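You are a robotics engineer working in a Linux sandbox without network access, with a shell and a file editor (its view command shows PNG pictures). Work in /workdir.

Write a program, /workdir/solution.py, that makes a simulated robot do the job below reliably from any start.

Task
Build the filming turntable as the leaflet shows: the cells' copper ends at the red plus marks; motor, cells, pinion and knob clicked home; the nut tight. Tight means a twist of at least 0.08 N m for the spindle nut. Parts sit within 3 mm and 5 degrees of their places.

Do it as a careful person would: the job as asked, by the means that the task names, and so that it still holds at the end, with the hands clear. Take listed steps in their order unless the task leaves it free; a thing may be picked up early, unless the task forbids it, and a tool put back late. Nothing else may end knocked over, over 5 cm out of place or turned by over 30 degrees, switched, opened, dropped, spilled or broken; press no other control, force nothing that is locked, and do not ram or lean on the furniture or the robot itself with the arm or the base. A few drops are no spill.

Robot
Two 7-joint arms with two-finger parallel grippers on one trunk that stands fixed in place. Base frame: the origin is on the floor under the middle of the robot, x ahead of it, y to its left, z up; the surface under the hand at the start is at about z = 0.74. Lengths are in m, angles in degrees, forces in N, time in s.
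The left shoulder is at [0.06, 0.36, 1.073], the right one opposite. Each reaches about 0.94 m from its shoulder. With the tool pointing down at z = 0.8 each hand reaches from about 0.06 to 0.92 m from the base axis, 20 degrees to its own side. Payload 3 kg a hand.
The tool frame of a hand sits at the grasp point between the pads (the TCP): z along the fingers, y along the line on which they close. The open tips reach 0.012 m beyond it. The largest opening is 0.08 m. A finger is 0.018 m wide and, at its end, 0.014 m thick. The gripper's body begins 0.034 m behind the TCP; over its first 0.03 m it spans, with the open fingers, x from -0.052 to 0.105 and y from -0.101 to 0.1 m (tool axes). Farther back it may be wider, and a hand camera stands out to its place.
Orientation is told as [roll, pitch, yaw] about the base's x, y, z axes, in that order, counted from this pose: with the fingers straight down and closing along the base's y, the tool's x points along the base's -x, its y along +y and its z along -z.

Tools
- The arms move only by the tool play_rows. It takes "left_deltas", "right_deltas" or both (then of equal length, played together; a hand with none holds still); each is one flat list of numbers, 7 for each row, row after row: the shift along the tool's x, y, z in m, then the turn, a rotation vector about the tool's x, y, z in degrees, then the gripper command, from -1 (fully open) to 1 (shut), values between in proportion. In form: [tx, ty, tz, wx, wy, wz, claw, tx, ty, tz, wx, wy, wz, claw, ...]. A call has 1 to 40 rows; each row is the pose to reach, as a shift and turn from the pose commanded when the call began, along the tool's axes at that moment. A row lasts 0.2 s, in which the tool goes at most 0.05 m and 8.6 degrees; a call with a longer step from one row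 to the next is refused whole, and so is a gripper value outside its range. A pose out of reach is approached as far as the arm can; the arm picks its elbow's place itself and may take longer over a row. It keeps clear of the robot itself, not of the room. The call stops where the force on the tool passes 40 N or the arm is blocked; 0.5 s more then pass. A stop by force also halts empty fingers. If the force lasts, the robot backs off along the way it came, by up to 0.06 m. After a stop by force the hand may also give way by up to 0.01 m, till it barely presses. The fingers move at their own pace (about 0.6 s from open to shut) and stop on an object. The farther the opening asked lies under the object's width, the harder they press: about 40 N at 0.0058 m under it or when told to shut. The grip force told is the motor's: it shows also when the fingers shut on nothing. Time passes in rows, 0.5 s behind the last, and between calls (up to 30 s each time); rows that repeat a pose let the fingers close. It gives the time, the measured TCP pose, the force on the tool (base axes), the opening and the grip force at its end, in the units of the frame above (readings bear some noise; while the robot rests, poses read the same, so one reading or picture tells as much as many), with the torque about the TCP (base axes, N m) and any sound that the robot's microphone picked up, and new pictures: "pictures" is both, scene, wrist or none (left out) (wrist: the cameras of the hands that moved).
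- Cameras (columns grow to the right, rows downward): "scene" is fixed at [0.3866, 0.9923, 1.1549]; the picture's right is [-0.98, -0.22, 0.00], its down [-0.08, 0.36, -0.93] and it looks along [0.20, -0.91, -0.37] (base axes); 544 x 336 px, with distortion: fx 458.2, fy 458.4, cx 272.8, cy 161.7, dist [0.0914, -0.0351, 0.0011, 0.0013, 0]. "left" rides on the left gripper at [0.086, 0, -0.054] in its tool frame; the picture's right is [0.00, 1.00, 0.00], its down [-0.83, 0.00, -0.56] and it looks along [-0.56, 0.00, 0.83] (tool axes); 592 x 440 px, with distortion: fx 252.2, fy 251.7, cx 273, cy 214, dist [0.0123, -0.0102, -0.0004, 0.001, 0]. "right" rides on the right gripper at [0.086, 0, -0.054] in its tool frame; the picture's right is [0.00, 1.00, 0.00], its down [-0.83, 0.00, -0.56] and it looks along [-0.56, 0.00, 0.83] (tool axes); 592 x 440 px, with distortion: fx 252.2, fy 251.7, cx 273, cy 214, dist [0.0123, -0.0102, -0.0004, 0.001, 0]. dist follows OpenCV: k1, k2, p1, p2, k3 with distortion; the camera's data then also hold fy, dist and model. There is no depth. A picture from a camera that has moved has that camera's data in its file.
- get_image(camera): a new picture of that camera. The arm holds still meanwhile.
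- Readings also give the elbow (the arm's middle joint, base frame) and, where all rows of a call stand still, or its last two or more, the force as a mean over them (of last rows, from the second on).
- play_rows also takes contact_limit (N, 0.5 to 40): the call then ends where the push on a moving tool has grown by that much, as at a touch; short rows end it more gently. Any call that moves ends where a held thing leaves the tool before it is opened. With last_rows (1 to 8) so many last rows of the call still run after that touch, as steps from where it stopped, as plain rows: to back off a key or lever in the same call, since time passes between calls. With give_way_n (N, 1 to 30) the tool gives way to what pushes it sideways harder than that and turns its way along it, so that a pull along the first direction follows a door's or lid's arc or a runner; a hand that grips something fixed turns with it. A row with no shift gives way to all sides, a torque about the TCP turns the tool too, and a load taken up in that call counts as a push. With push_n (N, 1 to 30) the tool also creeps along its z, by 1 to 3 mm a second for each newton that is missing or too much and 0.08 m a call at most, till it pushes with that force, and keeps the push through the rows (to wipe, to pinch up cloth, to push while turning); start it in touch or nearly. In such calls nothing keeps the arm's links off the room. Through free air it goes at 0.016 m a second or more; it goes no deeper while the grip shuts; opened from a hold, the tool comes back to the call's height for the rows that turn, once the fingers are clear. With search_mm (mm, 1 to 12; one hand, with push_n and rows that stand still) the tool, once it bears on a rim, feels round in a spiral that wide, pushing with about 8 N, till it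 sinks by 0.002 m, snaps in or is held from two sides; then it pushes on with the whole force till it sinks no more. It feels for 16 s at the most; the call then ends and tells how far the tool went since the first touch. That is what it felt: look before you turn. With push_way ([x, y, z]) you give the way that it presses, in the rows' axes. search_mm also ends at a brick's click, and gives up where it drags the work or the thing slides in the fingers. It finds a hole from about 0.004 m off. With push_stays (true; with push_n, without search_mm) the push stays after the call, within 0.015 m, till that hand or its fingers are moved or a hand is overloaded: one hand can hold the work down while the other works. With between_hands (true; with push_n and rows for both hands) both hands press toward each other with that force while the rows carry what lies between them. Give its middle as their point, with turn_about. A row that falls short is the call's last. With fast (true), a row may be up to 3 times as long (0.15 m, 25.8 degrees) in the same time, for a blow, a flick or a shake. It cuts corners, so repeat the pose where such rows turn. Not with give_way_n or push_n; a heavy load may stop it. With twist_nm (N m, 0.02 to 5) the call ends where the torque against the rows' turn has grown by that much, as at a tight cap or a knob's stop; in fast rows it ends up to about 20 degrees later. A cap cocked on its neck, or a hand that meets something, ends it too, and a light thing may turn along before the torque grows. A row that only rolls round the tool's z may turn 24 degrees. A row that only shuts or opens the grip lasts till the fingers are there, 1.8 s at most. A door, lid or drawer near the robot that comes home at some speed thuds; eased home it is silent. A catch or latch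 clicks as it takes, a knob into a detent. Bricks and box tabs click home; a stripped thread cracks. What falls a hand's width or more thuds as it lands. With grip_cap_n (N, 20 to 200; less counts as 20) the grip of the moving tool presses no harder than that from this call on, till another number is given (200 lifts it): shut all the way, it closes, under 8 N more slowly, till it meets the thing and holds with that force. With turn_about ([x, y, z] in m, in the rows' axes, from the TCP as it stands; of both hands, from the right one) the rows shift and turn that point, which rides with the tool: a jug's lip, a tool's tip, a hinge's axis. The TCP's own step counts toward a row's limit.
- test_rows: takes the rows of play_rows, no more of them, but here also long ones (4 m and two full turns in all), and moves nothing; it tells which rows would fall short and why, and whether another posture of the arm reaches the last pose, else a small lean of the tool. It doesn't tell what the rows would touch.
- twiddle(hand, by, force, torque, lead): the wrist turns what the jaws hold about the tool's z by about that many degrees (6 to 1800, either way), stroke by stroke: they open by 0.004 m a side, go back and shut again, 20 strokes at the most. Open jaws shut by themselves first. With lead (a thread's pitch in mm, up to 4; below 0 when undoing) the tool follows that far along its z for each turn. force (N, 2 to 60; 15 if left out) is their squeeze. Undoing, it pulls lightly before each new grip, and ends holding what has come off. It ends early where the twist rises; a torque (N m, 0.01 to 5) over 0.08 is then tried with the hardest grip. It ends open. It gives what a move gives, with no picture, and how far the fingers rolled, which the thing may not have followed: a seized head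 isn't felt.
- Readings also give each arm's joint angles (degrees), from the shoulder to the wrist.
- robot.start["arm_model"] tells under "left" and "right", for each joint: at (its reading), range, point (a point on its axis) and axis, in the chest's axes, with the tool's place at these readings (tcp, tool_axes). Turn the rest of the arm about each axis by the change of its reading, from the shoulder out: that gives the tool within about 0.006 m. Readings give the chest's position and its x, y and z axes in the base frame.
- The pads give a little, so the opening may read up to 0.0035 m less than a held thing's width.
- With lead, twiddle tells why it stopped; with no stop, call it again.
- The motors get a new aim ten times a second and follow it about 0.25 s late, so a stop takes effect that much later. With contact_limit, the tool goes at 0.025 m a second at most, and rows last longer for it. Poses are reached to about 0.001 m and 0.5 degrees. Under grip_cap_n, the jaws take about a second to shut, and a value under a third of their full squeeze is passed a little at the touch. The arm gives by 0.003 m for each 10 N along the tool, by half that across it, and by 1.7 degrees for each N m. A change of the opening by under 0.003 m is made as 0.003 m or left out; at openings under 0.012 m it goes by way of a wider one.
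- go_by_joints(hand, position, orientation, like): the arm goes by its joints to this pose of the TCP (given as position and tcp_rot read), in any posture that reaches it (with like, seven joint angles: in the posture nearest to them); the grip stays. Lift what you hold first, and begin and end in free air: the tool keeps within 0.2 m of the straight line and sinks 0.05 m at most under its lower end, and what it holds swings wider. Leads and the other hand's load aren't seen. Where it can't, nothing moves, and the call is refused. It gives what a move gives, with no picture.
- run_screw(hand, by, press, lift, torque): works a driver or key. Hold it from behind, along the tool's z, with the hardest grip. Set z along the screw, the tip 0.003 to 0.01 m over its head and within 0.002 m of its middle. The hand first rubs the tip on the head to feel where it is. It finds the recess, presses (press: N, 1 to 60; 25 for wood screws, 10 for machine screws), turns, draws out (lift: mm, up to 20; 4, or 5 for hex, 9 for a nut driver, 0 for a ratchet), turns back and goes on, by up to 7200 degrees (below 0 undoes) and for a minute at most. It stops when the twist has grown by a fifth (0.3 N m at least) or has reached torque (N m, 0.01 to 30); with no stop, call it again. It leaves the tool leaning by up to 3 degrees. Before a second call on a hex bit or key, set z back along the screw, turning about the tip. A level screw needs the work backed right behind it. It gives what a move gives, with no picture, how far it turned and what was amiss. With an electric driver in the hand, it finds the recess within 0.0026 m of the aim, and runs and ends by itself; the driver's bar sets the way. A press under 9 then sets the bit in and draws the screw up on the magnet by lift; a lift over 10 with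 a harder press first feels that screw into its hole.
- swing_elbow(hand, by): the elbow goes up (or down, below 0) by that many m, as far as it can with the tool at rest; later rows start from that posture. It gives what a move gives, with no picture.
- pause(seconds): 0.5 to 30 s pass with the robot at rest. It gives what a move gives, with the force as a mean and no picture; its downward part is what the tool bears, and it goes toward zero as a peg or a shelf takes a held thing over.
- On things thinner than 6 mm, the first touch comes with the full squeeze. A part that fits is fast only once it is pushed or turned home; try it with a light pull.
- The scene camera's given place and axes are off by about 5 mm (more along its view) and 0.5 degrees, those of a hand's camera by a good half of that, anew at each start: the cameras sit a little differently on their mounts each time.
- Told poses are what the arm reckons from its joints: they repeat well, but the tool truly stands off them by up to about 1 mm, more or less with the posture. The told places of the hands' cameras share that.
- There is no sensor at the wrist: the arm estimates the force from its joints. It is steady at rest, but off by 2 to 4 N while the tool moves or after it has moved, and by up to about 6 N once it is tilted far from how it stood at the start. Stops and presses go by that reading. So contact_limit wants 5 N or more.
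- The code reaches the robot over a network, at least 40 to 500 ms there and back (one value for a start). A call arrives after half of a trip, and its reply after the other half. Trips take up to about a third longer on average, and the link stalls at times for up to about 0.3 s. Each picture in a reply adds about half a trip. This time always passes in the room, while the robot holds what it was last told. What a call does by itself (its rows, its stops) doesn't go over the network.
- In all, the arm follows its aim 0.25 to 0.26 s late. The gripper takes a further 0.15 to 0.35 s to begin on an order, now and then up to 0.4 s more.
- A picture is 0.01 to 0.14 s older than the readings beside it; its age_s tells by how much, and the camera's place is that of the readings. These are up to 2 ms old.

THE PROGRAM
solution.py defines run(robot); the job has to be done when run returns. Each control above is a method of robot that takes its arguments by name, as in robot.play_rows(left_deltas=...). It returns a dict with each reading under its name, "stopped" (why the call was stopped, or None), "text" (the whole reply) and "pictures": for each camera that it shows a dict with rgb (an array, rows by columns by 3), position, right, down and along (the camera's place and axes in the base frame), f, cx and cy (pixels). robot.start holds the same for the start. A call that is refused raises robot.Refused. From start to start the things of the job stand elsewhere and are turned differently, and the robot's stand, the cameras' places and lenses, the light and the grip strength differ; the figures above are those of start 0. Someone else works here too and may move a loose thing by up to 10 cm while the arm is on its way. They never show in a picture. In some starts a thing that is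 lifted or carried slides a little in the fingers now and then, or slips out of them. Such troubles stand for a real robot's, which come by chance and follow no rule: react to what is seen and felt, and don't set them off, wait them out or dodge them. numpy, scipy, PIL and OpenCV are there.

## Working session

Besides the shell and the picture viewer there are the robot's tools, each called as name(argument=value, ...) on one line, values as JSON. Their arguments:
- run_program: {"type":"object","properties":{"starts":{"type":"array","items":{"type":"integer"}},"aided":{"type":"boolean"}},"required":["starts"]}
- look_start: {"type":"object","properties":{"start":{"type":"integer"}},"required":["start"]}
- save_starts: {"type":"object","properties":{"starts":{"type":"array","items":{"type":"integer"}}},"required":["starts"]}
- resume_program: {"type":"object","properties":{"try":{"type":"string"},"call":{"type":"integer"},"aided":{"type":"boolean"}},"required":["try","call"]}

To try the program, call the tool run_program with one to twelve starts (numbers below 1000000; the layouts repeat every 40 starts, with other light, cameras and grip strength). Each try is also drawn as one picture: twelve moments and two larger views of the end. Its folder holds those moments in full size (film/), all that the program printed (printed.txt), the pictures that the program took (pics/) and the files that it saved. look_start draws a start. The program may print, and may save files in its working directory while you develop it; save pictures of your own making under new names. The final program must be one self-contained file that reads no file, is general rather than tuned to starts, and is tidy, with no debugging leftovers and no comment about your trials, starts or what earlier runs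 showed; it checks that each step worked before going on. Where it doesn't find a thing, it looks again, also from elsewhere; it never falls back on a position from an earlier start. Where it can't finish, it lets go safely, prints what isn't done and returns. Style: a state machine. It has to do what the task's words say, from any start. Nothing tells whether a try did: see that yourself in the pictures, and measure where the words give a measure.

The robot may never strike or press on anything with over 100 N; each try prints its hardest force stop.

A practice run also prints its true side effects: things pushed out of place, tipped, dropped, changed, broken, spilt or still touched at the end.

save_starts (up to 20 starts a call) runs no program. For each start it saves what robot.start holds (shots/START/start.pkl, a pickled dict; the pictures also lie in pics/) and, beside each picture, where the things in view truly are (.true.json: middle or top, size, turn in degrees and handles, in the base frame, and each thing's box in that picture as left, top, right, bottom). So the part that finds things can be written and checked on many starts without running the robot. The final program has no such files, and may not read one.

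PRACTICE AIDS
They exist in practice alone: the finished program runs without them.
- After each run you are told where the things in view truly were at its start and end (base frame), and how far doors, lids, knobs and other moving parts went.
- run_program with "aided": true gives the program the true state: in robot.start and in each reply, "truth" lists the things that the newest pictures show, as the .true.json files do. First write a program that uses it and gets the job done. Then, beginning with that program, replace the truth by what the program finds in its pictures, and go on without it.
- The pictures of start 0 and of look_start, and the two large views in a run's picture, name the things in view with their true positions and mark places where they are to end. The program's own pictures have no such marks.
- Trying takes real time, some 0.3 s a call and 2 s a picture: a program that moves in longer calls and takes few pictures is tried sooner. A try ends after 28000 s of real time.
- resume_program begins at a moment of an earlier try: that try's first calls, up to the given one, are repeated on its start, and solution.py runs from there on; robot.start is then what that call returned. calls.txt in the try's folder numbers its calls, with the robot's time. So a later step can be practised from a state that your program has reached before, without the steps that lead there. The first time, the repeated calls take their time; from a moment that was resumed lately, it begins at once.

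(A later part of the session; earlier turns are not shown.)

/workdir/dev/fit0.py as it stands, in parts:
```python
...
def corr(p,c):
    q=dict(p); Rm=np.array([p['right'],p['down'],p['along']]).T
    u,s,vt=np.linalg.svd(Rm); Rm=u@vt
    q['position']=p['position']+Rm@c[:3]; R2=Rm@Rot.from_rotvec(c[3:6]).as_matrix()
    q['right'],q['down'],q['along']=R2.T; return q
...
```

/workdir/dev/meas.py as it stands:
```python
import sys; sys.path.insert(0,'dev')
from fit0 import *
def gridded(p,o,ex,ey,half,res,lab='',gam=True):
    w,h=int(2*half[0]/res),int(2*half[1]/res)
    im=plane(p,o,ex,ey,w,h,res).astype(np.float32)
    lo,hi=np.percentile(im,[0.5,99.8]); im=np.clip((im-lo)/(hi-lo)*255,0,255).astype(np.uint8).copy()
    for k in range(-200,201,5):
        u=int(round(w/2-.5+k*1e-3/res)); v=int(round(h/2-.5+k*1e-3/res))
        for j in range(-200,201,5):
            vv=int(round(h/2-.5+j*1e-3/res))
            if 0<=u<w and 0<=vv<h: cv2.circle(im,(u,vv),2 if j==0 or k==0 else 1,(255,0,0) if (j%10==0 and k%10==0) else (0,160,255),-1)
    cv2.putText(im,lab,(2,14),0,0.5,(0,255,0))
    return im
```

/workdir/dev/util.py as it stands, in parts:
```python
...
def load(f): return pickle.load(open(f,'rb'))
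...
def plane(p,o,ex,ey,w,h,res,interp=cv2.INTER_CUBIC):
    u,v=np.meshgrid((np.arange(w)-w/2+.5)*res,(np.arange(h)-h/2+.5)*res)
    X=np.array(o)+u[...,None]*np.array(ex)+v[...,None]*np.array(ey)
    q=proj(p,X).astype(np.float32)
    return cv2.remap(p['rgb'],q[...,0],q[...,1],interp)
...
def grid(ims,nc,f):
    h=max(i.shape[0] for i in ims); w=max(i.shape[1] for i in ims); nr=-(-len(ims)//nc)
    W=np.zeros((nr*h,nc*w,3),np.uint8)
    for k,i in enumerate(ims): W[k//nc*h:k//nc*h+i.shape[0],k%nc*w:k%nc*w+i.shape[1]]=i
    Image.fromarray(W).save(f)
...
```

View /workdir/tmp/a.png

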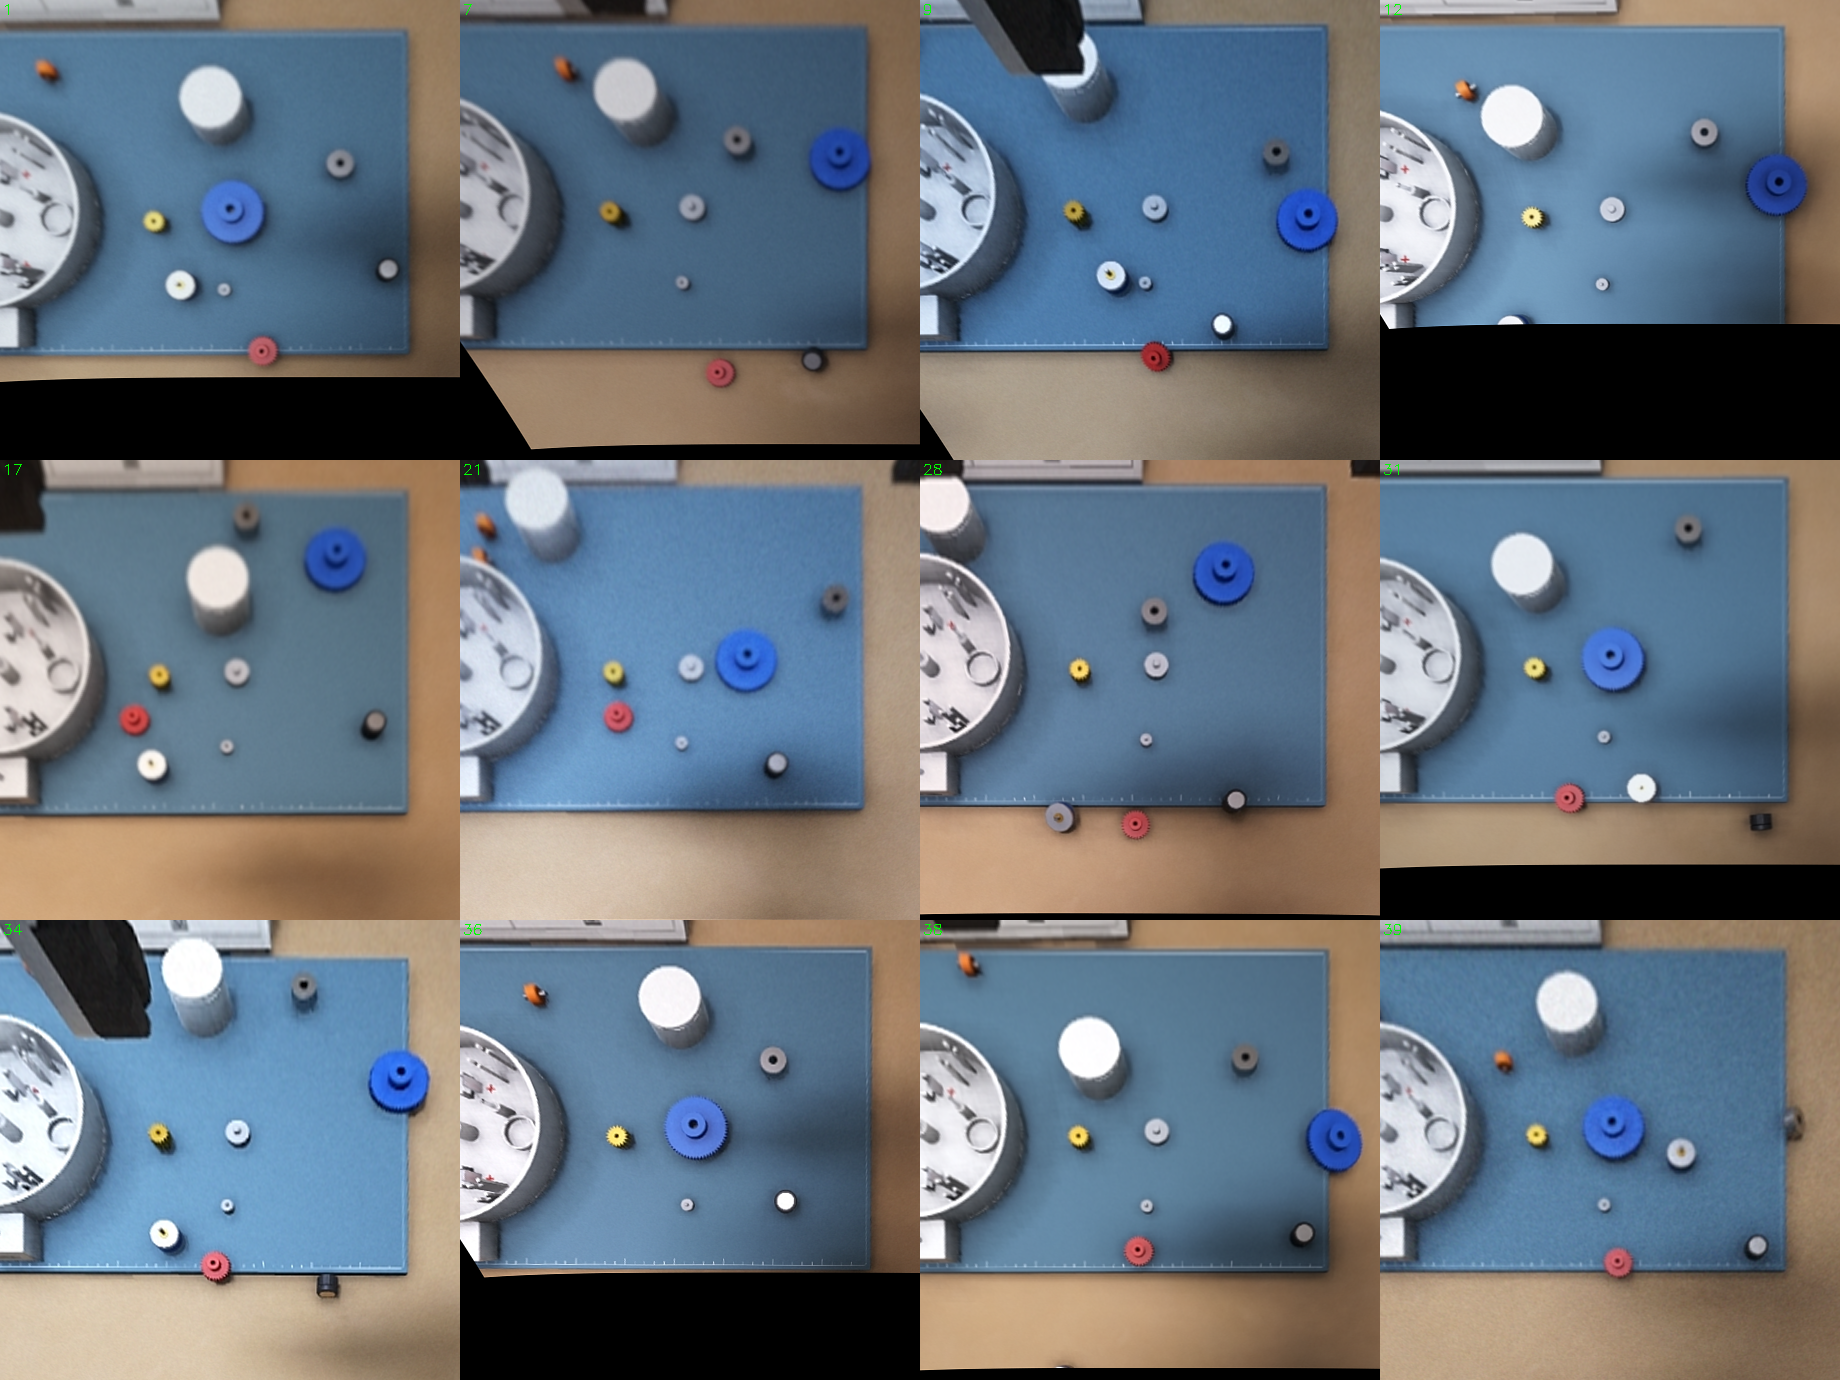

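```bash
cd /workdir; cat > dev/lib1.py <<'E'
import numpy as np, cv2, os, pickle
from scipy.spatial.transform import Rotation as Rot
R0 = np.diag([-1.0, 1.0, -1.0])
def rpy(r, p, y):
    return Rot.from_euler('xyz', [r, p, y], degrees=True).as_matrix() @ R0
CAM=np.array([0.086, 0, -0.054]); ALONG=np.array([-0.5625, 0, 0.8268])
class Arm:
    def __init__(s, robot, side):
        s.robot, s.side = robot, side
        s.take(robot.start); s.g = 1-s.w/0.04
        s.g=min(1,max(-1,s.g))
    def take(s, r):
        s.r=r; s.p=np.array(r[s.side+'_position'], float); s.R=rpy(*r[s.side+'_tcp_rot']); s.w=r[s.side+'_gripper_width']
        s.F=np.array(r.get(s.side+'_mean force') or r[s.side+'_ft_force']); return r
    def extra(s):
        return [l for l in s.r['text'].split('\n') if not l.startswith(('left_','right_','chest','time_s','left joints','right joints','pictures'))]
    def say(s, lab='', o=0):
        print(lab, np.round((s.p-o)*1000,1), s.r[s.side+'_tcp_rot'], 'F', s.F, 'w', s.w, s.r[s.side+'_grasp_force'], s.r['stopped'] or '', *s.extra())
    def go(s, p=None, R=None, w=None, step=0.04, hold=1, **kw):
        p = s.p if p is None else np.array(p, float); R = s.R if R is None else R
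        if w is not None: s.g = 1-w/0.04
        rv = Rot.from_matrix(s.R.T @ R).as_rotvec(degrees=True); d = s.R.T @ (p - s.p)
        n = max(1, int(np.ceil(max(np.linalg.norm(d)/step, np.linalg.norm(rv)/8))))
        rows = []
        for i in list(range(1, n+1)) + [n]*hold:
            rows += list(d*i/n) + list(rv*i/n) + [s.g]
        return s.take(s.robot.play_rows(**{s.side+'_deltas': [float(x) for x in rows]}, **kw))
    def exact(s, p, R, verb=False):
        p=np.array(p,float)
        for i in range(4):
            s.go(p,R,hold=2)
            e=(s.p-p)*1000; a=Rot.from_matrix(R.T@s.R).as_rotvec(degrees=True)
            if verb: print('   err',np.round(e,1),np.round(a,1))
            if np.abs(e).max()<0.15 and np.abs(a).max()<0.3: break
    def shot(s,name):
        pic=dict(s.go(pictures='wrist')['pictures'][s.side]); pic['tcp'],pic['R'],pic['width']=s.p,s.R,s.w; pickle.dump(pic, open(name+'.pkl','wb'))
        return {t['name']:t for t in s.r.get('truth',[])}
    def tell(s,name,tag,H):
        s.shot(tag)
        for t in s.r['truth']:
            if name in t['name'] or ('housing' in t['name'] and (t['yaw']!=-90 or abs(t['centre'][0]+.018-H[0])+abs(t['centre'][1]-H[1])>0.0005)): print('     truth',t['name'],np.round((np.array(t['centre'])-H)*1000),'tilt',t['tilt'],'yaw',t['yaw'])
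UP=np.array([0,0,1.0])
H=np.array([0.625,0.095,0.748])
def hp(x,y,z): return H+np.array([x,y,z])*1e-3
E
cat dev/lib1.py > solution.py; cat >> solution.py <<'E'
def run(robot):
    L = Arm(robot, 'left'); A = Arm(robot, 'right')
    L.go([0.45, 0.55, 1.05])
    R=rpy(0,0,70)
    m=np.array([0.544,-0.103,0.748+0.0195])
    A.go(m+UP*0.04,R,w=0.04); A.exact(m+UP*0.03,R,True); A.exact(m,R,True)
    A.go(w=0,hold=4); A.say('grip')
    A.go(m+UP*0.09); A.shot('inhand'); A.say('up')
    A.go(hp(0,-52,110))
    for k,(dx,dy) in enumerate([(3,0),(2,0),(1.2,0),(0,0)]):
        A.exact(hp(dx,dy-52,36),R,True); A.say('above',H)
        A.go(hp(dx,dy-52,20),R,step=0.001,contact_limit=6); A.say('touch',H); A.tell('motor',f'm{k}',H)
        if k<3: A.go(hp(dx,dy-52,36),R)
    A.go(hold=8,push_n=10); A.say('push10',H); A.tell('motor',f'm5',H)
    A.go(hold=8,push_n=25); A.say('push25',H); A.tell('motor',f'm6',H)
    A.go(w=0.034,hold=3); A.go(A.p+UP*0.08); A.tell('motor',f'm7',H)
    m=np.array([0.620,-0.055,0.755+0.0125]); R=rpy(0,0,90)
    A.go(m+UP*0.09,R,w=0.03); A.exact(m+UP*0.03,R,True); A.exact(m,R,True)
    A.go(w=0,hold=4); A.say('grip')
    A.go(m+UP*0.09); A.shot('inhand2'); A.say('up'); R=rpy(0,0,70)
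    A.go(hp(0,-52,110),R)
    for k,(dx,dy) in enumerate([(3,0),(2,0),(1.2,0),(0.6,0),(0,0)]):
        A.exact(hp(dx,dy-52,48),R); A.say('above',H)
        A.go(hp(dx,dy-52,30),R,step=0.001,contact_limit=6); A.say('touch',H); A.tell('pinion',f'p{k}',H)
        if k<4: A.go(hp(dx,dy-52,48),R)
    A.go(hold=8,push_n=10); A.say('push10',H); A.tell('pinion',f'p5',H)
    A.go(hold=8,push_n=25); A.say('push25',H); A.tell('pinion',f'p6',H)
    A.go(w=0.026,hold=3); A.go(A.p+UP*0.08); A.tell('pinion',f'p7',H)
    print(A.r.keys())
E
```

```text
(no output)
```

run_program(starts=[5], aided=true)

```text
start 5: the program ran to its end; ended at 162 s after 102 calls; force stops 3, the hardest at 41 N; side effects: none; picture: runs/009_start5/film.png
truly, at the start (base frame, m): small gear middle [0.476, -0.119, 0.75], turned 140.0 degrees; large gear middle [0.737, -0.23, 0.755], turned -82.0 degrees; orange roller middle [0.721, 0.213, 0.756], turned -145.0 degrees; orange roller middle [0.781, 0.141, 0.756], turned -48.0 degrees; orange roller middle [0.765, 0.085, 0.756], turned -103.0 degrees; black platter middle [0.64, 0.475, 0.759], turned 44.0 degrees; display plinth middle [0.75, -0.077, 0.764], turned 171.0 degrees; gear motor middle [0.544, -0.103, 0.761], turned -167.0 degrees; green cell middle [0.564, 0.281, 0.755], turned -99.0 degrees; green cell middle [0.595, 0.26, 0.759], turned -90.0 degrees; brass pinion middle [0.62, -0.055, 0.759], turned -90.0 degrees; speed knob middle [0.511, -0.258, 0.756], turned 28.0 degrees; spindle nut middle [0.612, -0.112, 0.754], turned -98.0 degrees; turntable housing middle [0.607, 0.095, 0.78], turned -90.0 degrees; blue kit board middle [0.655, 0.095, 0.753], turned -90.0 degrees; turntable leaflet middle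 [0.925, 0.095, 0.873], turned -90.0 degrees
truly, at the end (base frame, m): small gear middle [0.476, -0.119, 0.75], turned 140.0 degrees; large gear middle [0.737, -0.23, 0.755], turned -82.0 degrees; orange roller middle [0.721, 0.213, 0.756], turned -145.0 degrees; orange roller middle [0.781, 0.141, 0.756], turned -48.0 degrees; orange roller middle [0.765, 0.085, 0.756], turned -103.0 degrees; black platter middle [0.64, 0.475, 0.759], turned 44.0 degrees; display plinth middle [0.75, -0.077, 0.764], turned 171.0 degrees; gear motor middle [0.588, -0.039, 0.761], turned -167.0 degrees; green cell middle [0.565, 0.281, 0.755], turned -99.0 degrees; green cell middle [0.596, 0.26, 0.759], turned -90.0 degrees; brass pinion middle [0.62, -0.054, 0.759], turned -90.0 degrees; speed knob middle [0.511, -0.258, 0.756], turned 28.0 degrees; spindle nut middle [0.612, -0.112, 0.754], turned -98.0 degrees; turntable housing middle [0.607, 0.096, 0.78], turned -90.0 degrees; blue kit board middle [0.655, 0.095, 0.753], turned -90.0 degrees; turntable leaflet middle [0.925, 0.095, 0.873], turned -90.0 degrees
far: 3, the hardest at 41 N
above [  2.7 -52.5  48.1] [0.4, -0.2, 70.0] F [-1.79  1.11  0.29] w 0.0 18.5  stops so far: 3, the hardest at 41 N
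touch [  3.  -52.7  29.8] [0.0, -0.2, 69.9] F [-1.5  0.2  1. ] w 0.0 18.4  stops so far: 3, the hardest at 41 N
     truth brass pinion [  -5. -150.   11.] tilt 0 yaw -90.0
above [  1.5 -51.4  47.8] [-0.3, 0.2, 69.9] F [-0.61 -1.44 -0.22] w 0.0 18.4  stops so far: 3, the hardest at 41 N
touch [  2.2 -52.1  30.1] [0.0, -0.1, 69.9] F [-2.1 -0.3 -0.2] w 0.0 19.0  stops so far: 3, the hardest at 41 N
     truth brass pinion [  -5. -150.   11.] tilt 0 yaw -90.0
above [  1.  -52.3  47.8] [0.0, -0.2, 69.9] F [-2.19  0.85  0.59] w 0.0 19.0  stops so far: 3, the hardest at 41 N
touch [  0.8 -51.6  29.8] [0.0, 0.3, 69.9] F [-1.8  0.6  0.8] w 0.0 18.6  stops so far: 3, the hardest at 41 N
     truth brass pinion [  -5. -150.   11.] tilt 0 yaw -90.0
above [  0.5 -52.8  48.6] [0.0, 0.5, 70.3] F [-1.02 -0.35  0.37] w 0.0 19.4  stops so far: 3, the hardest at 41 N
touch [  0.5 -52.1  29.3] [0.0, -0.2, 69.8] F [-1.4 -0.8  0.4] w 0.0 19.0  stops so far: 3, the hardest at 41 N
     truth brass pinion [  -5. -150.   11.] tilt 0 yaw -90.0
above [  0.3 -51.6  47.9] [0.4, 0.2, 69.9] F [-1.57 -0.57 -0.29] w 0.0 18.4  stops so far: 3, the hardest at 41 N
touch [ -0.3 -52.8  29.8] [0.2, -0.1, 70.2] F [-2.5 -0.6 -0.6] w 0.0 18.9  stops so far: 3, the hardest at 41 N
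     truth brass pinion [  -5. -150.   11.] tilt 0 yaw -90.0
push10 [ -0.2 -52.9  24.1] [0.1, 0.0, 70.2] F [-6.31 -3.71  8.41] w 0.0 19.0  stops so far: 3, the hardest at 41 N
     truth brass pinion [  -5. -150.   11.] tilt 0 yaw -90.0
push25 [  0.  -52.7  23.7] [-0.1, 0.1, 70.2] F [-12.53  -8.44  23.67] w 0.0 18.6  stops so far: 3, the hardest at 41 N
     truth brass pinion [  -5. -149.   11.] tilt 0 yaw -90.0
     truth turntable housing [-18.   1.  32.] tilt 0 yaw -90.0
     truth brass pinion [  -5. -149.   11.] tilt 0 yaw -90.0
     truth turntable housing [-18.   1.  32.] tilt 0 yaw -90.0
dict_keys(['stopped', 'text', 'time_s', 'left_position', 'left_tcp_rot', 'left_ft_force', 'left_mean force', 'left_torque', 'left_gripper_width', 'left_grasp_force', 'left_joint angles', 'left_elbow', 'right_position', 'right_tcp_rot', 'right_ft_force', 'right_mean force', 'right_torque', 'right_gripper_width', 'right_grasp_force', 'right_joint angles', 'right_elbow', "right joints allow a turn about the tool's z of", 'chest position', 'chest axes', 'stops so far', 'truth', 'pictures'])
```

```bash
cd /workdir; head -c 5000 runs/009_start5/printed.txt | cut -c1-330
```

```text
   err [0.  0.3 0. ] [ 0.1 -0.1  0. ]
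   err [0.1 0.3 0. ] [-0.3  0.3  0. ]
   err [ 0.3 -0.7  0. ] [ 0.1 -0.1  0. ]
   err [-0.1  0.1  0. ] [ 0.1 -0.1  0. ]
   err [-0.9  0.4  0.1] [0. 0. 0.]
   err [ 0.6 -0.4  0. ] [0.  0.  0.1]
   err [ 0.6 -0.4  0. ] [0.  0.  0.1]
   err [0.  0.6 0.1] [0.  0.  0.1]
grip [ 544.  -102.3  767.6] [0.0, 0.0, 69.9] F [-1.58 -0.18  0.98] w 0.0 18.6 
up [ 543.9 -103.2  856.8] [0.0, 0.0, 69.9] F [-1.84  0.17  1.3 ] w 0.0 19.7 
   err [ 0.  -0.6 -0.2] [0. 0. 0.]
   err [ 0.1 -0.5  0. ] [0. 0. 0.]
   err [-0.3  0.4  0. ] [0. 0. 0.]
   err [-0.2  0.3  0.1] [0.  0.  0.1]
above [  2.8 -51.7  36.1] [0.0, 0.0, 69.9] F [-0.73 -0.09  0.59] w 0.0 18.9 
touch [  3.2 -51.8  24.4] [0.0, 0.0, 69.9] F [ 0.3 -0.9  1. ] w 0.0 18.6 stopped in row 16 (right hand): the force on the tool changed by as much as was asked; the commanded pose now lies on the row's line, as far along as the tool got stopped in row 16 (right hand): the force on the tool changed by as much as was asked; the com
     truth gear motor [ -40. -135.   13.] tilt 0 yaw -166.0
   err [ 0.5  0.  -0.4] [0. 0. 0.]
   err [-0.6 -0.3  0.8] [0.  0.  0.1]
   err [ 0.3  0.2 -0.2] [ 0.   0.  -0.4]
   err [ 0.3  0.2 -0.2] [0. 0. 0.]
above [  2.3 -51.8  35.8] [0.0, 0.0, 70.0] F [-1.33  0.08  0.25] w 0.0 19.2 
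touch [  2.  -52.2  24.2] [0.0, 0.0, 70.0] F [-0.2  0.   1.5] w 0.0 18.8 stopped in row 16 (right hand): the force on the tool changed by as much as was asked; the commanded pose now lies on the row's line, as far along as the tool got stopped in row 16 (right hand): the force on the tool changed by as much as was asked; the com
     truth gear motor [ -40. -135.   13.] tilt 0 yaw -166.0
   err [ 0.5 -0.4 -0.3] [0. 0. 0.]
   err [-0.1  0.5 -0.4] [0. 0. 0.]
   err [0.2 0.5 0.8] [0.  0.  0.1]
   err [-0.4 -0.8 -0.1] [0.  0.  0.1]
above [  0.8 -52.8  35.9] [0.0, 0.0, 69.9] F [0.13 0.8  0.01] w 0.0 19.2 
touch [  1.  -51.9  24.3] [0.0, 0.0, 70.0] F [ 0.  -0.8  2.5] w 0.0 18.4 stopped in row 14 (right hand): the force on the tool changed by as much as was asked; the commanded pose now lies on the row's line, as far along as the tool got stopped in row 14 (right hand): the force on the tool changed by as much as was asked; the com
     truth gear motor [ -40. -135.   13.] tilt 0 yaw -166.0
   err [ 1.  -0.1 -0.1] [-0.   0.1 -0. ]
   err [-0.4  0.4 -0.2] [-0.   0.1 -0. ]
   err [-0.4  0.4 -0.2] [-0.   0.1 -0. ]
   err [ 0.1 -0.7 -0.1] [-0.   0.1 -0. ]
above [  0.1 -52.7  35.9] [0.0, 0.1, 70.0] F [-0.93 -1.34  1.6 ] w 0.0 18.5 
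touch [ -0.1 -52.1  24.4] [0.3, -0.3, 70.0] F [-0.5 -0.7  1.4] w 0.0 18.9 stopped in row 17 (right hand): the force on the tool changed by as much as was asked; the commanded pose now lies on the row's line, as far along as the tool got stopped in row 17 (right hand): the force on the tool changed by as much as was asked; the co
     truth gear motor [ -40. -135.   13.] tilt 0 yaw -166.0
push10 [  0.  -52.1  24.1] [0.2, -0.3, 69.9] F [-4.01 -3.28  9.39] w 0.0 18.8 
     truth gear motor [ -40. -135.   13.] tilt 0 yaw -166.0
push25 [  0.1 -52.   23.9] [0.2, -0.4, 70.0] F [-10.11  -7.92  23.77] w 0.0 19.2 
     truth gear motor [ -40. -135.   13.] tilt 0 yaw -166.0
     truth gear motor [ -40. -135.   13.] tilt 0 yaw -166.0
   err [-0.1  0.1 -0.3] [ 0.2  0.2 -0. ]
   err [-0.1  0.  -0.2] [0.2 0.2 0.1]
   err [ 0.3 -0.5 -0.3] [ 0.  -0.3  0.1]
   err [0.  0.6 0.8] [-0.4 -0.1 -0.4]
   err [-0.6 -0.4  9.7] [-0.1  0.2  0. ]
   err [1.1 0.2 9.3] [-0.6 -0.1 -0.2]
   err [2.6 0.2 9. ] [-1.  -0.7 -0.2]
   err [2.5 0.3 9.8] [ 0.2 -0.4 -0.2]
grip [621.8 -55.2 776.4] [0.1, -0.1, 90.0] F [-1.86 -5.26 22.42] w 0.0075 0.5 stopped in row 1 (right hand): the force on the tool passed its limit at 40 N (the readings are from after the stop); the commanded pose is now the measured one stops so far: 3, the hardest at 41 N stopped in row 1 (right hand): the force on the tool p
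up [620.  -55.6 857. ] [0.1, -0.2, 90.0] F [-1.62  0.28  0.81] w 0.0 19.1  stops so far: 3, the hardest at 41 N
above [  2.7 -52.5  48.1] [0.4, -0.2, 70.0] F [-1.79  1.11  0.29] w 0.0 18.5  stops so far: 3, the hardest at 41 N
touch [  3.  -52.7  29.8] [0.0, -0.2, 69.9] F [-1.5  0.2  1. ] w 0.0 18.4  stops so far: 3, the hardest at 41 N
     truth brass pinion [  -5. -150.   11.] tilt 0 yaw -90.0
above [  1.5 -51.4  47.8] [-0.3, 0.2, 69.9] F [-0.61 -1.44 -0.22] w 0.0 18.4  stops so far: 3, the hardest at 41 N
touch [  2.2 -52.1  30.1] [0.0, -0.1, 69.9] F [-2.1 -0.3 -0.2] w 0.0 19.0  stops so far: 3, the hardest at 41 N
     truth brass pinion [  -5. -150.   11.] tilt 0 yaw -90.0
above [  1.  -52.3  
```

```bash
cd /workdir; cat dev/lib1.py > solution.py; cat >> solution.py <<'E'
def run(robot):
    A = Arm(robot, 'right')
    R=rpy(0,0,0); P=np.array([0.6,-0.05,0.87])
    A.go(P,R,hold=3)
    def rel(*rows,**kw):
        f=[]
        for d in rows: f+=[float(x) for x in R.T@np.array(d)*1e-3]+[0,0,0,-1]
        A.take(robot.play_rows(right_deltas=f,**kw)); return '%5.1f %5.1f %5.1f'%tuple((A.p-P)*1000)+' r%4.1f %4.1f'%tuple(A.r['right_tcp_rot'][:2])
    print('holds',[rel((0,0,0)) for i in range(3)])
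    print('updown',[rel((0,0,20),(0,0,0),(0,0,0)) for i in range(5)])
    print('updown slow',[rel((0,0,4),(0,0,3),(0,0,2),(0,0,1),(0,0,0),(0,0,0)) for i in range(5)])
    print('holds',[rel((0,0,0)) for i in range(3)])
    print('x+.2',[rel((0.2,0,0)) for i in range(10)])
    print('y+.2',[rel((0,0.2,0),(0,0.2,0),(0,0.2,0)) for i in range(10)])
    print('z-1',[rel((0,0,-1)) for i in range(10)])
    print('z-3',[rel((0,0,-1),(0,0,-2),(0,0,-3)) for i in range(6)])
    print('x+1',[rel((1,0,0)) for i in range(6)])
    print('long hold',[rel(*[(0,0,0)]*10) for i in range(3)])
    for i in range(3):
        A.take(robot.pause(seconds=2)); print(np.round((A.p-P)*1000,1))
    print('dither',[rel((1,0,0),(0,1,0),(-.7,0,0),(0,-.7,0),(.4,0,0),(0,.4,0),(-.2,0,0),(0,0,0),(0,0,0)) for i in range(5)])
E
```

```text
(no output)
```

run_program(starts=[5])

```text
start 5: the program ran to its end; ended at 93 s after 70 calls; force stops 0; side effects: none; picture: runs/010_start5/film.png
truly, at the start (base frame, m): small gear middle [0.476, -0.119, 0.75], turned 140.0 degrees; large gear middle [0.737, -0.23, 0.755], turned -82.0 degrees; orange roller middle [0.721, 0.213, 0.756], turned -145.0 degrees; orange roller middle [0.781, 0.141, 0.756], turned -48.0 degrees; orange roller middle [0.765, 0.085, 0.756], turned -103.0 degrees; black platter middle [0.64, 0.475, 0.759], turned 44.0 degrees; display plinth middle [0.75, -0.077, 0.764], turned 171.0 degrees; gear motor middle [0.544, -0.103, 0.761], turned -167.0 degrees; green cell middle [0.564, 0.281, 0.755], turned -99.0 degrees; green cell middle [0.595, 0.26, 0.759], turned -90.0 degrees; brass pinion middle [0.62, -0.055, 0.759], turned -90.0 degrees; speed knob middle [0.511, -0.258, 0.756], turned 28.0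 degrees; spindle nut middle [0.612, -0.112, 0.754], turned -98.0 degrees; turntable housing middle [0.607, 0.095, 0.78], turned -90.0 degrees; blue kit board middle [0.655, 0.095, 0.753], turned -90.0 degrees; turntable leaflet middle [0.925, 0.095, 0.873], turned -90.0 degrees
truly, at the end (base frame, m): small gear middle [0.476, -0.119, 0.75], turned 140.0 degrees; large gear middle [0.737, -0.23, 0.755], turned -82.0 degrees; orange roller middle [0.721, 0.213, 0.756], turned -145.0 degrees; orange roller middle [0.781, 0.141, 0.756], turned -48.0 degrees; orange roller middle [0.765, 0.085, 0.756], turned -103.0 degrees; black platter middle [0.64, 0.475, 0.759], turned 44.0 degrees; display plinth middle [0.75, -0.077, 0.764], turned 171.0 degrees; gear motor middle [0.544, -0.103, 0.761], turned -167.0 degrees; green cell middle [0.564, 0.281, 0.755], turned -99.0 degrees; green cell middle [0.595, 0.26, 0.759], turned -90.0 degrees; brass pinion middle [0.62, -0.055, 0.759], turned -90.0 degrees; speed knob middle [0.511, -0.258, 0.756], turned 28.0 degrees; spindle nut middle [0.612, -0.112, 0.754], turned -98.0 degrees; turntable housing middle [0.607, 0.095, 0.78], turned -90.0 degrees; blue kit board middle [0.655, 0.095, 0.753], turned -90.0 degrees; turntable leaflet middle [0.925, 0.095, 0.873], turned -90.0 degrees
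holds [' -0.3  -0.2   0.1 r 0.0  0.0', ' -0.3  -0.2   0.0 r 0.0  0.0', ' -0.3  -0.2   0.0 r 0.0  0.0']
updown [' -0.3  -0.4   0.4 r 0.0  0.0', ' -0.5  -0.3   0.5 r 0.0  0.0', ' -0.2  -0.3   0.2 r 0.0  0.0', '  0.1   0.1  -0.1 r 0.0  0.0', '  0.0   0.1   0.3 r 0.0  0.0']
updown slow ['  0.0   0.0   0.0 r 0.0  0.0', '  0.0   0.1  -0.2 r 0.0  0.0', '  0.0   0.2  -0.1 r 0.0  0.0', ' -0.1   0.2  -0.2 r 0.0  0.0', '  0.0  -0.2  -0.2 r 0.0  0.0']
holds ['  0.1  -0.2   0.0 r 0.0  0.0', '  0.1  -0.2   0.0 r 0.0  0.0', '  0.1  -0.2  -0.1 r 0.0  0.0']
x+.2 ['  0.1  -0.2   0.0 r 0.0  0.0', '  0.1  -0.2   0.0 r 0.0  0.0', '  0.1  -0.2   0.0 r 0.0  0.0', '  0.1  -0.2   0.0 r 0.0  0.0', '  0.8   0.2  -0.1 r 0.0  0.0', '  0.8   0.2   0.1 r 0.0  0.0', '  1.5  -0.8   0.3 r 0.0  0.0', '  1.5  -0.7   0.3 r 0.0  0.0', '  1.5  -0.7   0.3 r 0.0  0.0', '  2.3  -0.3   0.1 r 0.0  0.0']
y+.2 ['  2.3  -0.3   0.2 r 0.0  0.0', '  2.3  -0.3   0.2 r 0.0  0.0', '  1.7   0.7   0.0 r 0.0  0.0', '  1.7   0.6   0.1 r 0.0  0.0', '  1.7   0.6   0.1 r 0.0  0.0', '  1.7   0.6   0.1 r 0.0  0.0', '  1.7   0.6   0.1 r 0.0  0.0', '  1.7   0.6   0.1 r 0.0  0.0', '  1.5   1.6  -0.1 r 0.0  0.0', '  1.5   1.6   0.0 r 0.0  0.0']
z-1 ['  1.5   1.7  -1.1 r 0.0  0.0', '  1.2   1.5  -2.2 r 0.0  0.0', '  1.3   1.5  -3.3 r 0.0  0.0', '  1.3   1.6  -4.2 r 0.0  0.0', '  2.4   2.2  -5.1 r 0.0  0.0', '  1.7   1.9  -5.9 r 0.0  0.0', '  1.7   1.9  -6.6 r 0.0  0.0', '  1.7   1.9  -7.7 r 0.0  0.0', '  1.7   1.9  -8.7 r 0.0  0.0', '  1.8   1.8  -9.9 r 0.0  0.0']
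z-3 ['  1.8   1.9 -13.5 r 0.0  0.0', '  1.8   2.0 -15.7 r 0.0  0.0', '  1.8   2.1 -19.3 r 0.0  0.0', '  2.1   2.0 -22.3 r 0.0  0.0', '  2.0   2.1 -24.6 r 0.0  0.0', '  2.1   1.9 -28.3 r 0.0  0.0']
x+1 ['  3.4   1.4 -27.9 r 0.0  0.0', '  4.0   1.7 -28.3 r 0.0  0.0', '  4.7   2.2 -28.2 r 0.0  0.0', '  6.1   1.6 -28.1 r 0.0  0.0', '  6.9   1.8 -28.2 r 0.0  0.0', '  8.2   1.3 -28.3 r 0.0  0.0']
long hold ['  8.1   1.4 -28.3 r 0.0  0.0', '  8.1   1.4 -28.3 r 0.0  0.0', '  8.1   1.4 -28.3 r 0.0  0.0']
[  8.1   1.4 -28.3]
[  8.1   1.4 -28.3]
[  8.1   1.4 -28.3]
dither ['  7.9   1.4 -28.3 r 0.0  0.0', '  7.8   1.4 -28.4 r 0.0  0.0', '  7.6   1.3 -28.4 r 0.0  0.0', '  7.9   1.6 -27.9 r 0.0  0.0', '  8.0   1.8 -28.0 r 0.0  0.0']
```

```bash
cd /workdir
python3 - <<'E'
import sys; sys.path.insert(0,'dev')
from meas import *
x=np.load('tmp/x007.npy'); xl=np.load('tmp/x006.npy')
out=[]
for n,c,xx,half in [('gearm',(.544,-.103,.748),x,.02),('brassp',(.62,-.055,.748),x,.02),('spindlen',(.612,-.112,.748),x,.02),('speedk',(.511,-.258,.748),x,.02),('largeg',(.737,-.23,.748),x,.02)]:
    p=corr(load(f'runs/006_start5/{n}1.pkl'),xx[:6])
    out.append(gridded(p,np.array(c)+[0,0,.01],[0,-1,0],[0,0,-1],(.0175,.025),0.0001,n+' centre z=10'))
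for n,c,z in [('gearm',(.544,-.103),17),('brassp',(.62,-.055),16),('spindlen',(.612,-.112),13),('speedk',(.511,-.258),16),('largeg',(.737,-.23),14)]:
    S=[gridded(corr(load(f'runs/006_start5/{n}{k}.pkl'),x[:6]),[c[0],c[1],.748+z*1e-3],[0,-1,0],[-1,0,0],(.0175,.0175),0.0001,n+str(z)) for k in (0,2)]
    out.append(np.vstack([(S[0]//2+S[1]//2)]))
grid(out,5,'tmp/a.png')
E
```

```text
(no output)
```

View /workdir/tmp/a.png

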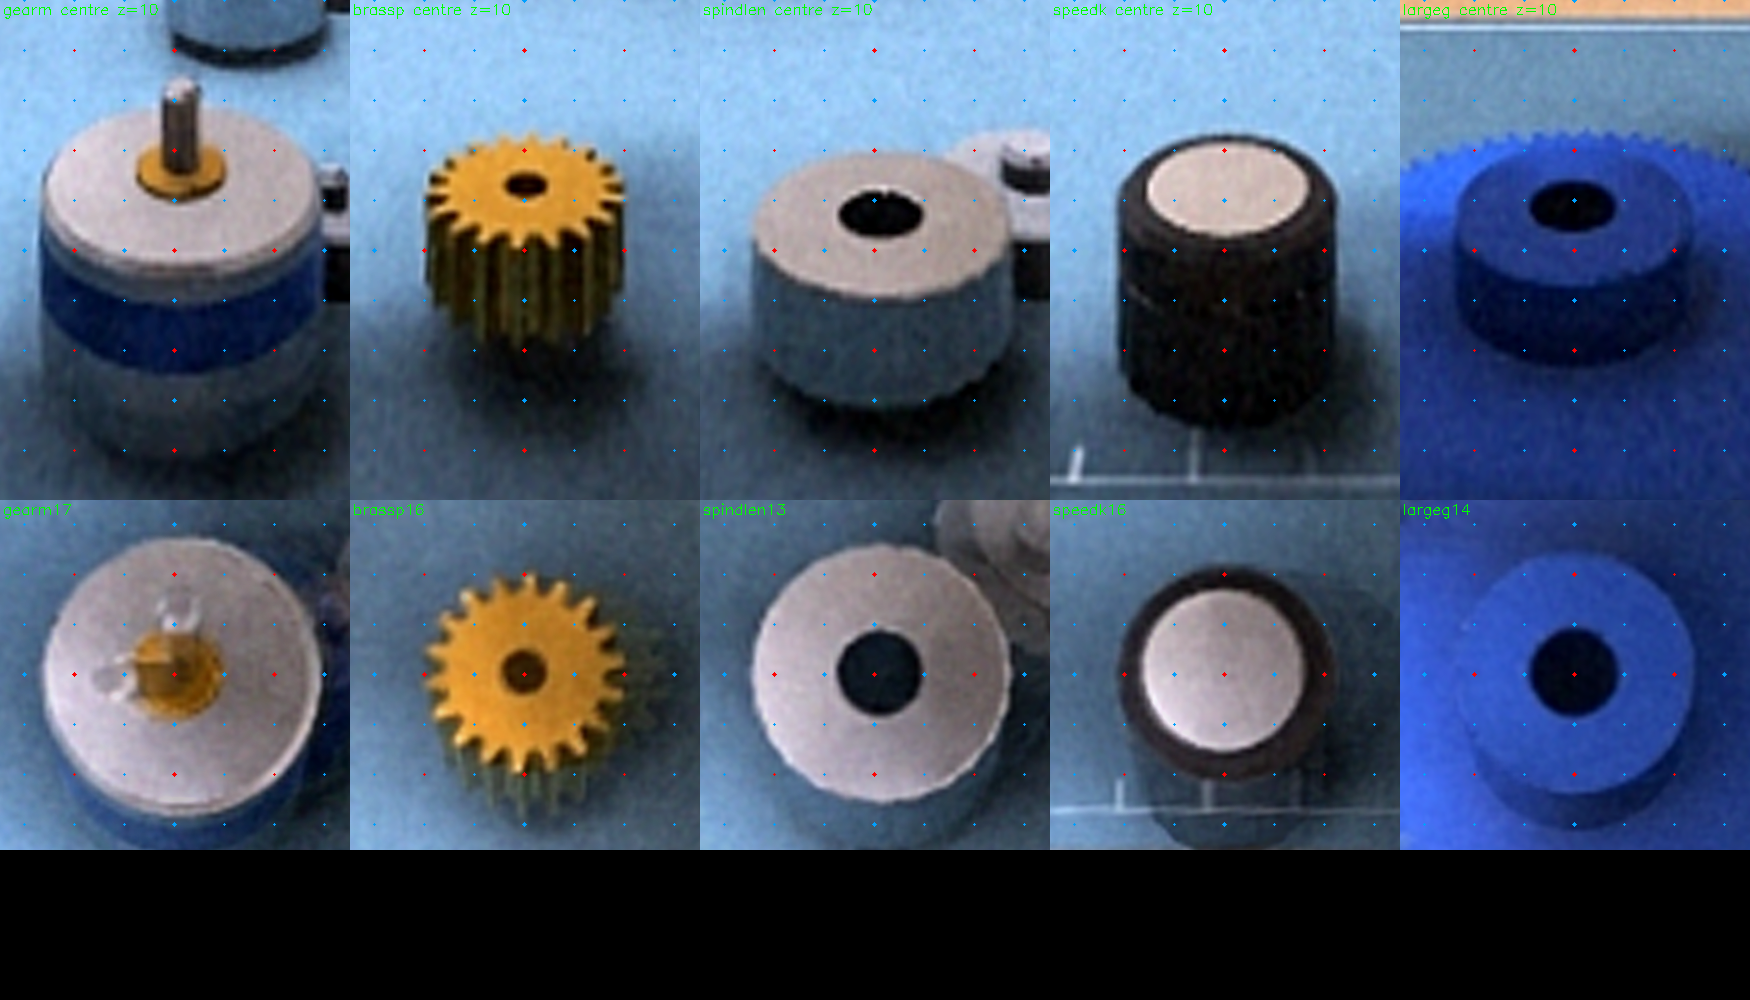

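```bash
cd /workdir; python3 - <<'E'
import sys; sys.path.insert(0,'dev')
from meas import *
x=np.load('tmp/x007.npy'); xl=np.load('tmp/x006.npy')
H=np.array([0.625,0.095,0.748])
def tv(ps,c,z,half,res,lab):
    w,h=int(2*half[0]/res),int(2*half[1]/res)
    S=np.array([plane(p,H+np.array([c[0],c[1],z])*1e-3,[0,-1,0],[-1,0,0],w,h,res) for p in ps]).astype(np.float32)
    im=np.clip(S.mean(0)*1.5,0,255).astype(np.uint8).copy()
    for i in range(-300,301,10):
        for j in range(-300,301,10):
            cv2.circle(im,(int(round(w/2-.5+i*1e-3/res)),int(round(h/2-.5+j*1e-3/res))),2 if i%50==0 and j%50==0 else 0,(255,0,0),-1)
    cv2.putText(im,f'{lab} c={c} z={z}',(2,14),0,0.5,(0,255,0)); return im
Lf=[corr(load(f'runs/006_start5/{n}.pkl'),xl[:6]) for n in ('green00','green10','green12','orange00','orange02','black00','black02')]
b=[corr(load(f'runs/007_start5/b{k}.pkl'),x[:6]) for k in range(4)]
Rt=[corr(load(f'runs/006_start5/{n}.pkl'),x[:6]) for n in ('gearm0','gearm2','spindlen0','spindlen2','brassp0','brassp2')]
o=[tv([Lf[1],Lf[2]],(-50,170),11,(.05,.07),0.00016,'cradles'),tv([Lf[3],Lf[4]],(70,170),18,(.05,.07),0.00016,'forks'),tv([Rt[1],Rt[2],Rt[3]],(-30,-220),7,(.05,.07),0.00016,'pegs')]
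grid(o,3,'tmp/a.png')
grid([tv([b[3]],(30,250),5,(.2,.19),0.0004,'left')],1,'tmp/b.png')
E
```

```text
(no output)
```

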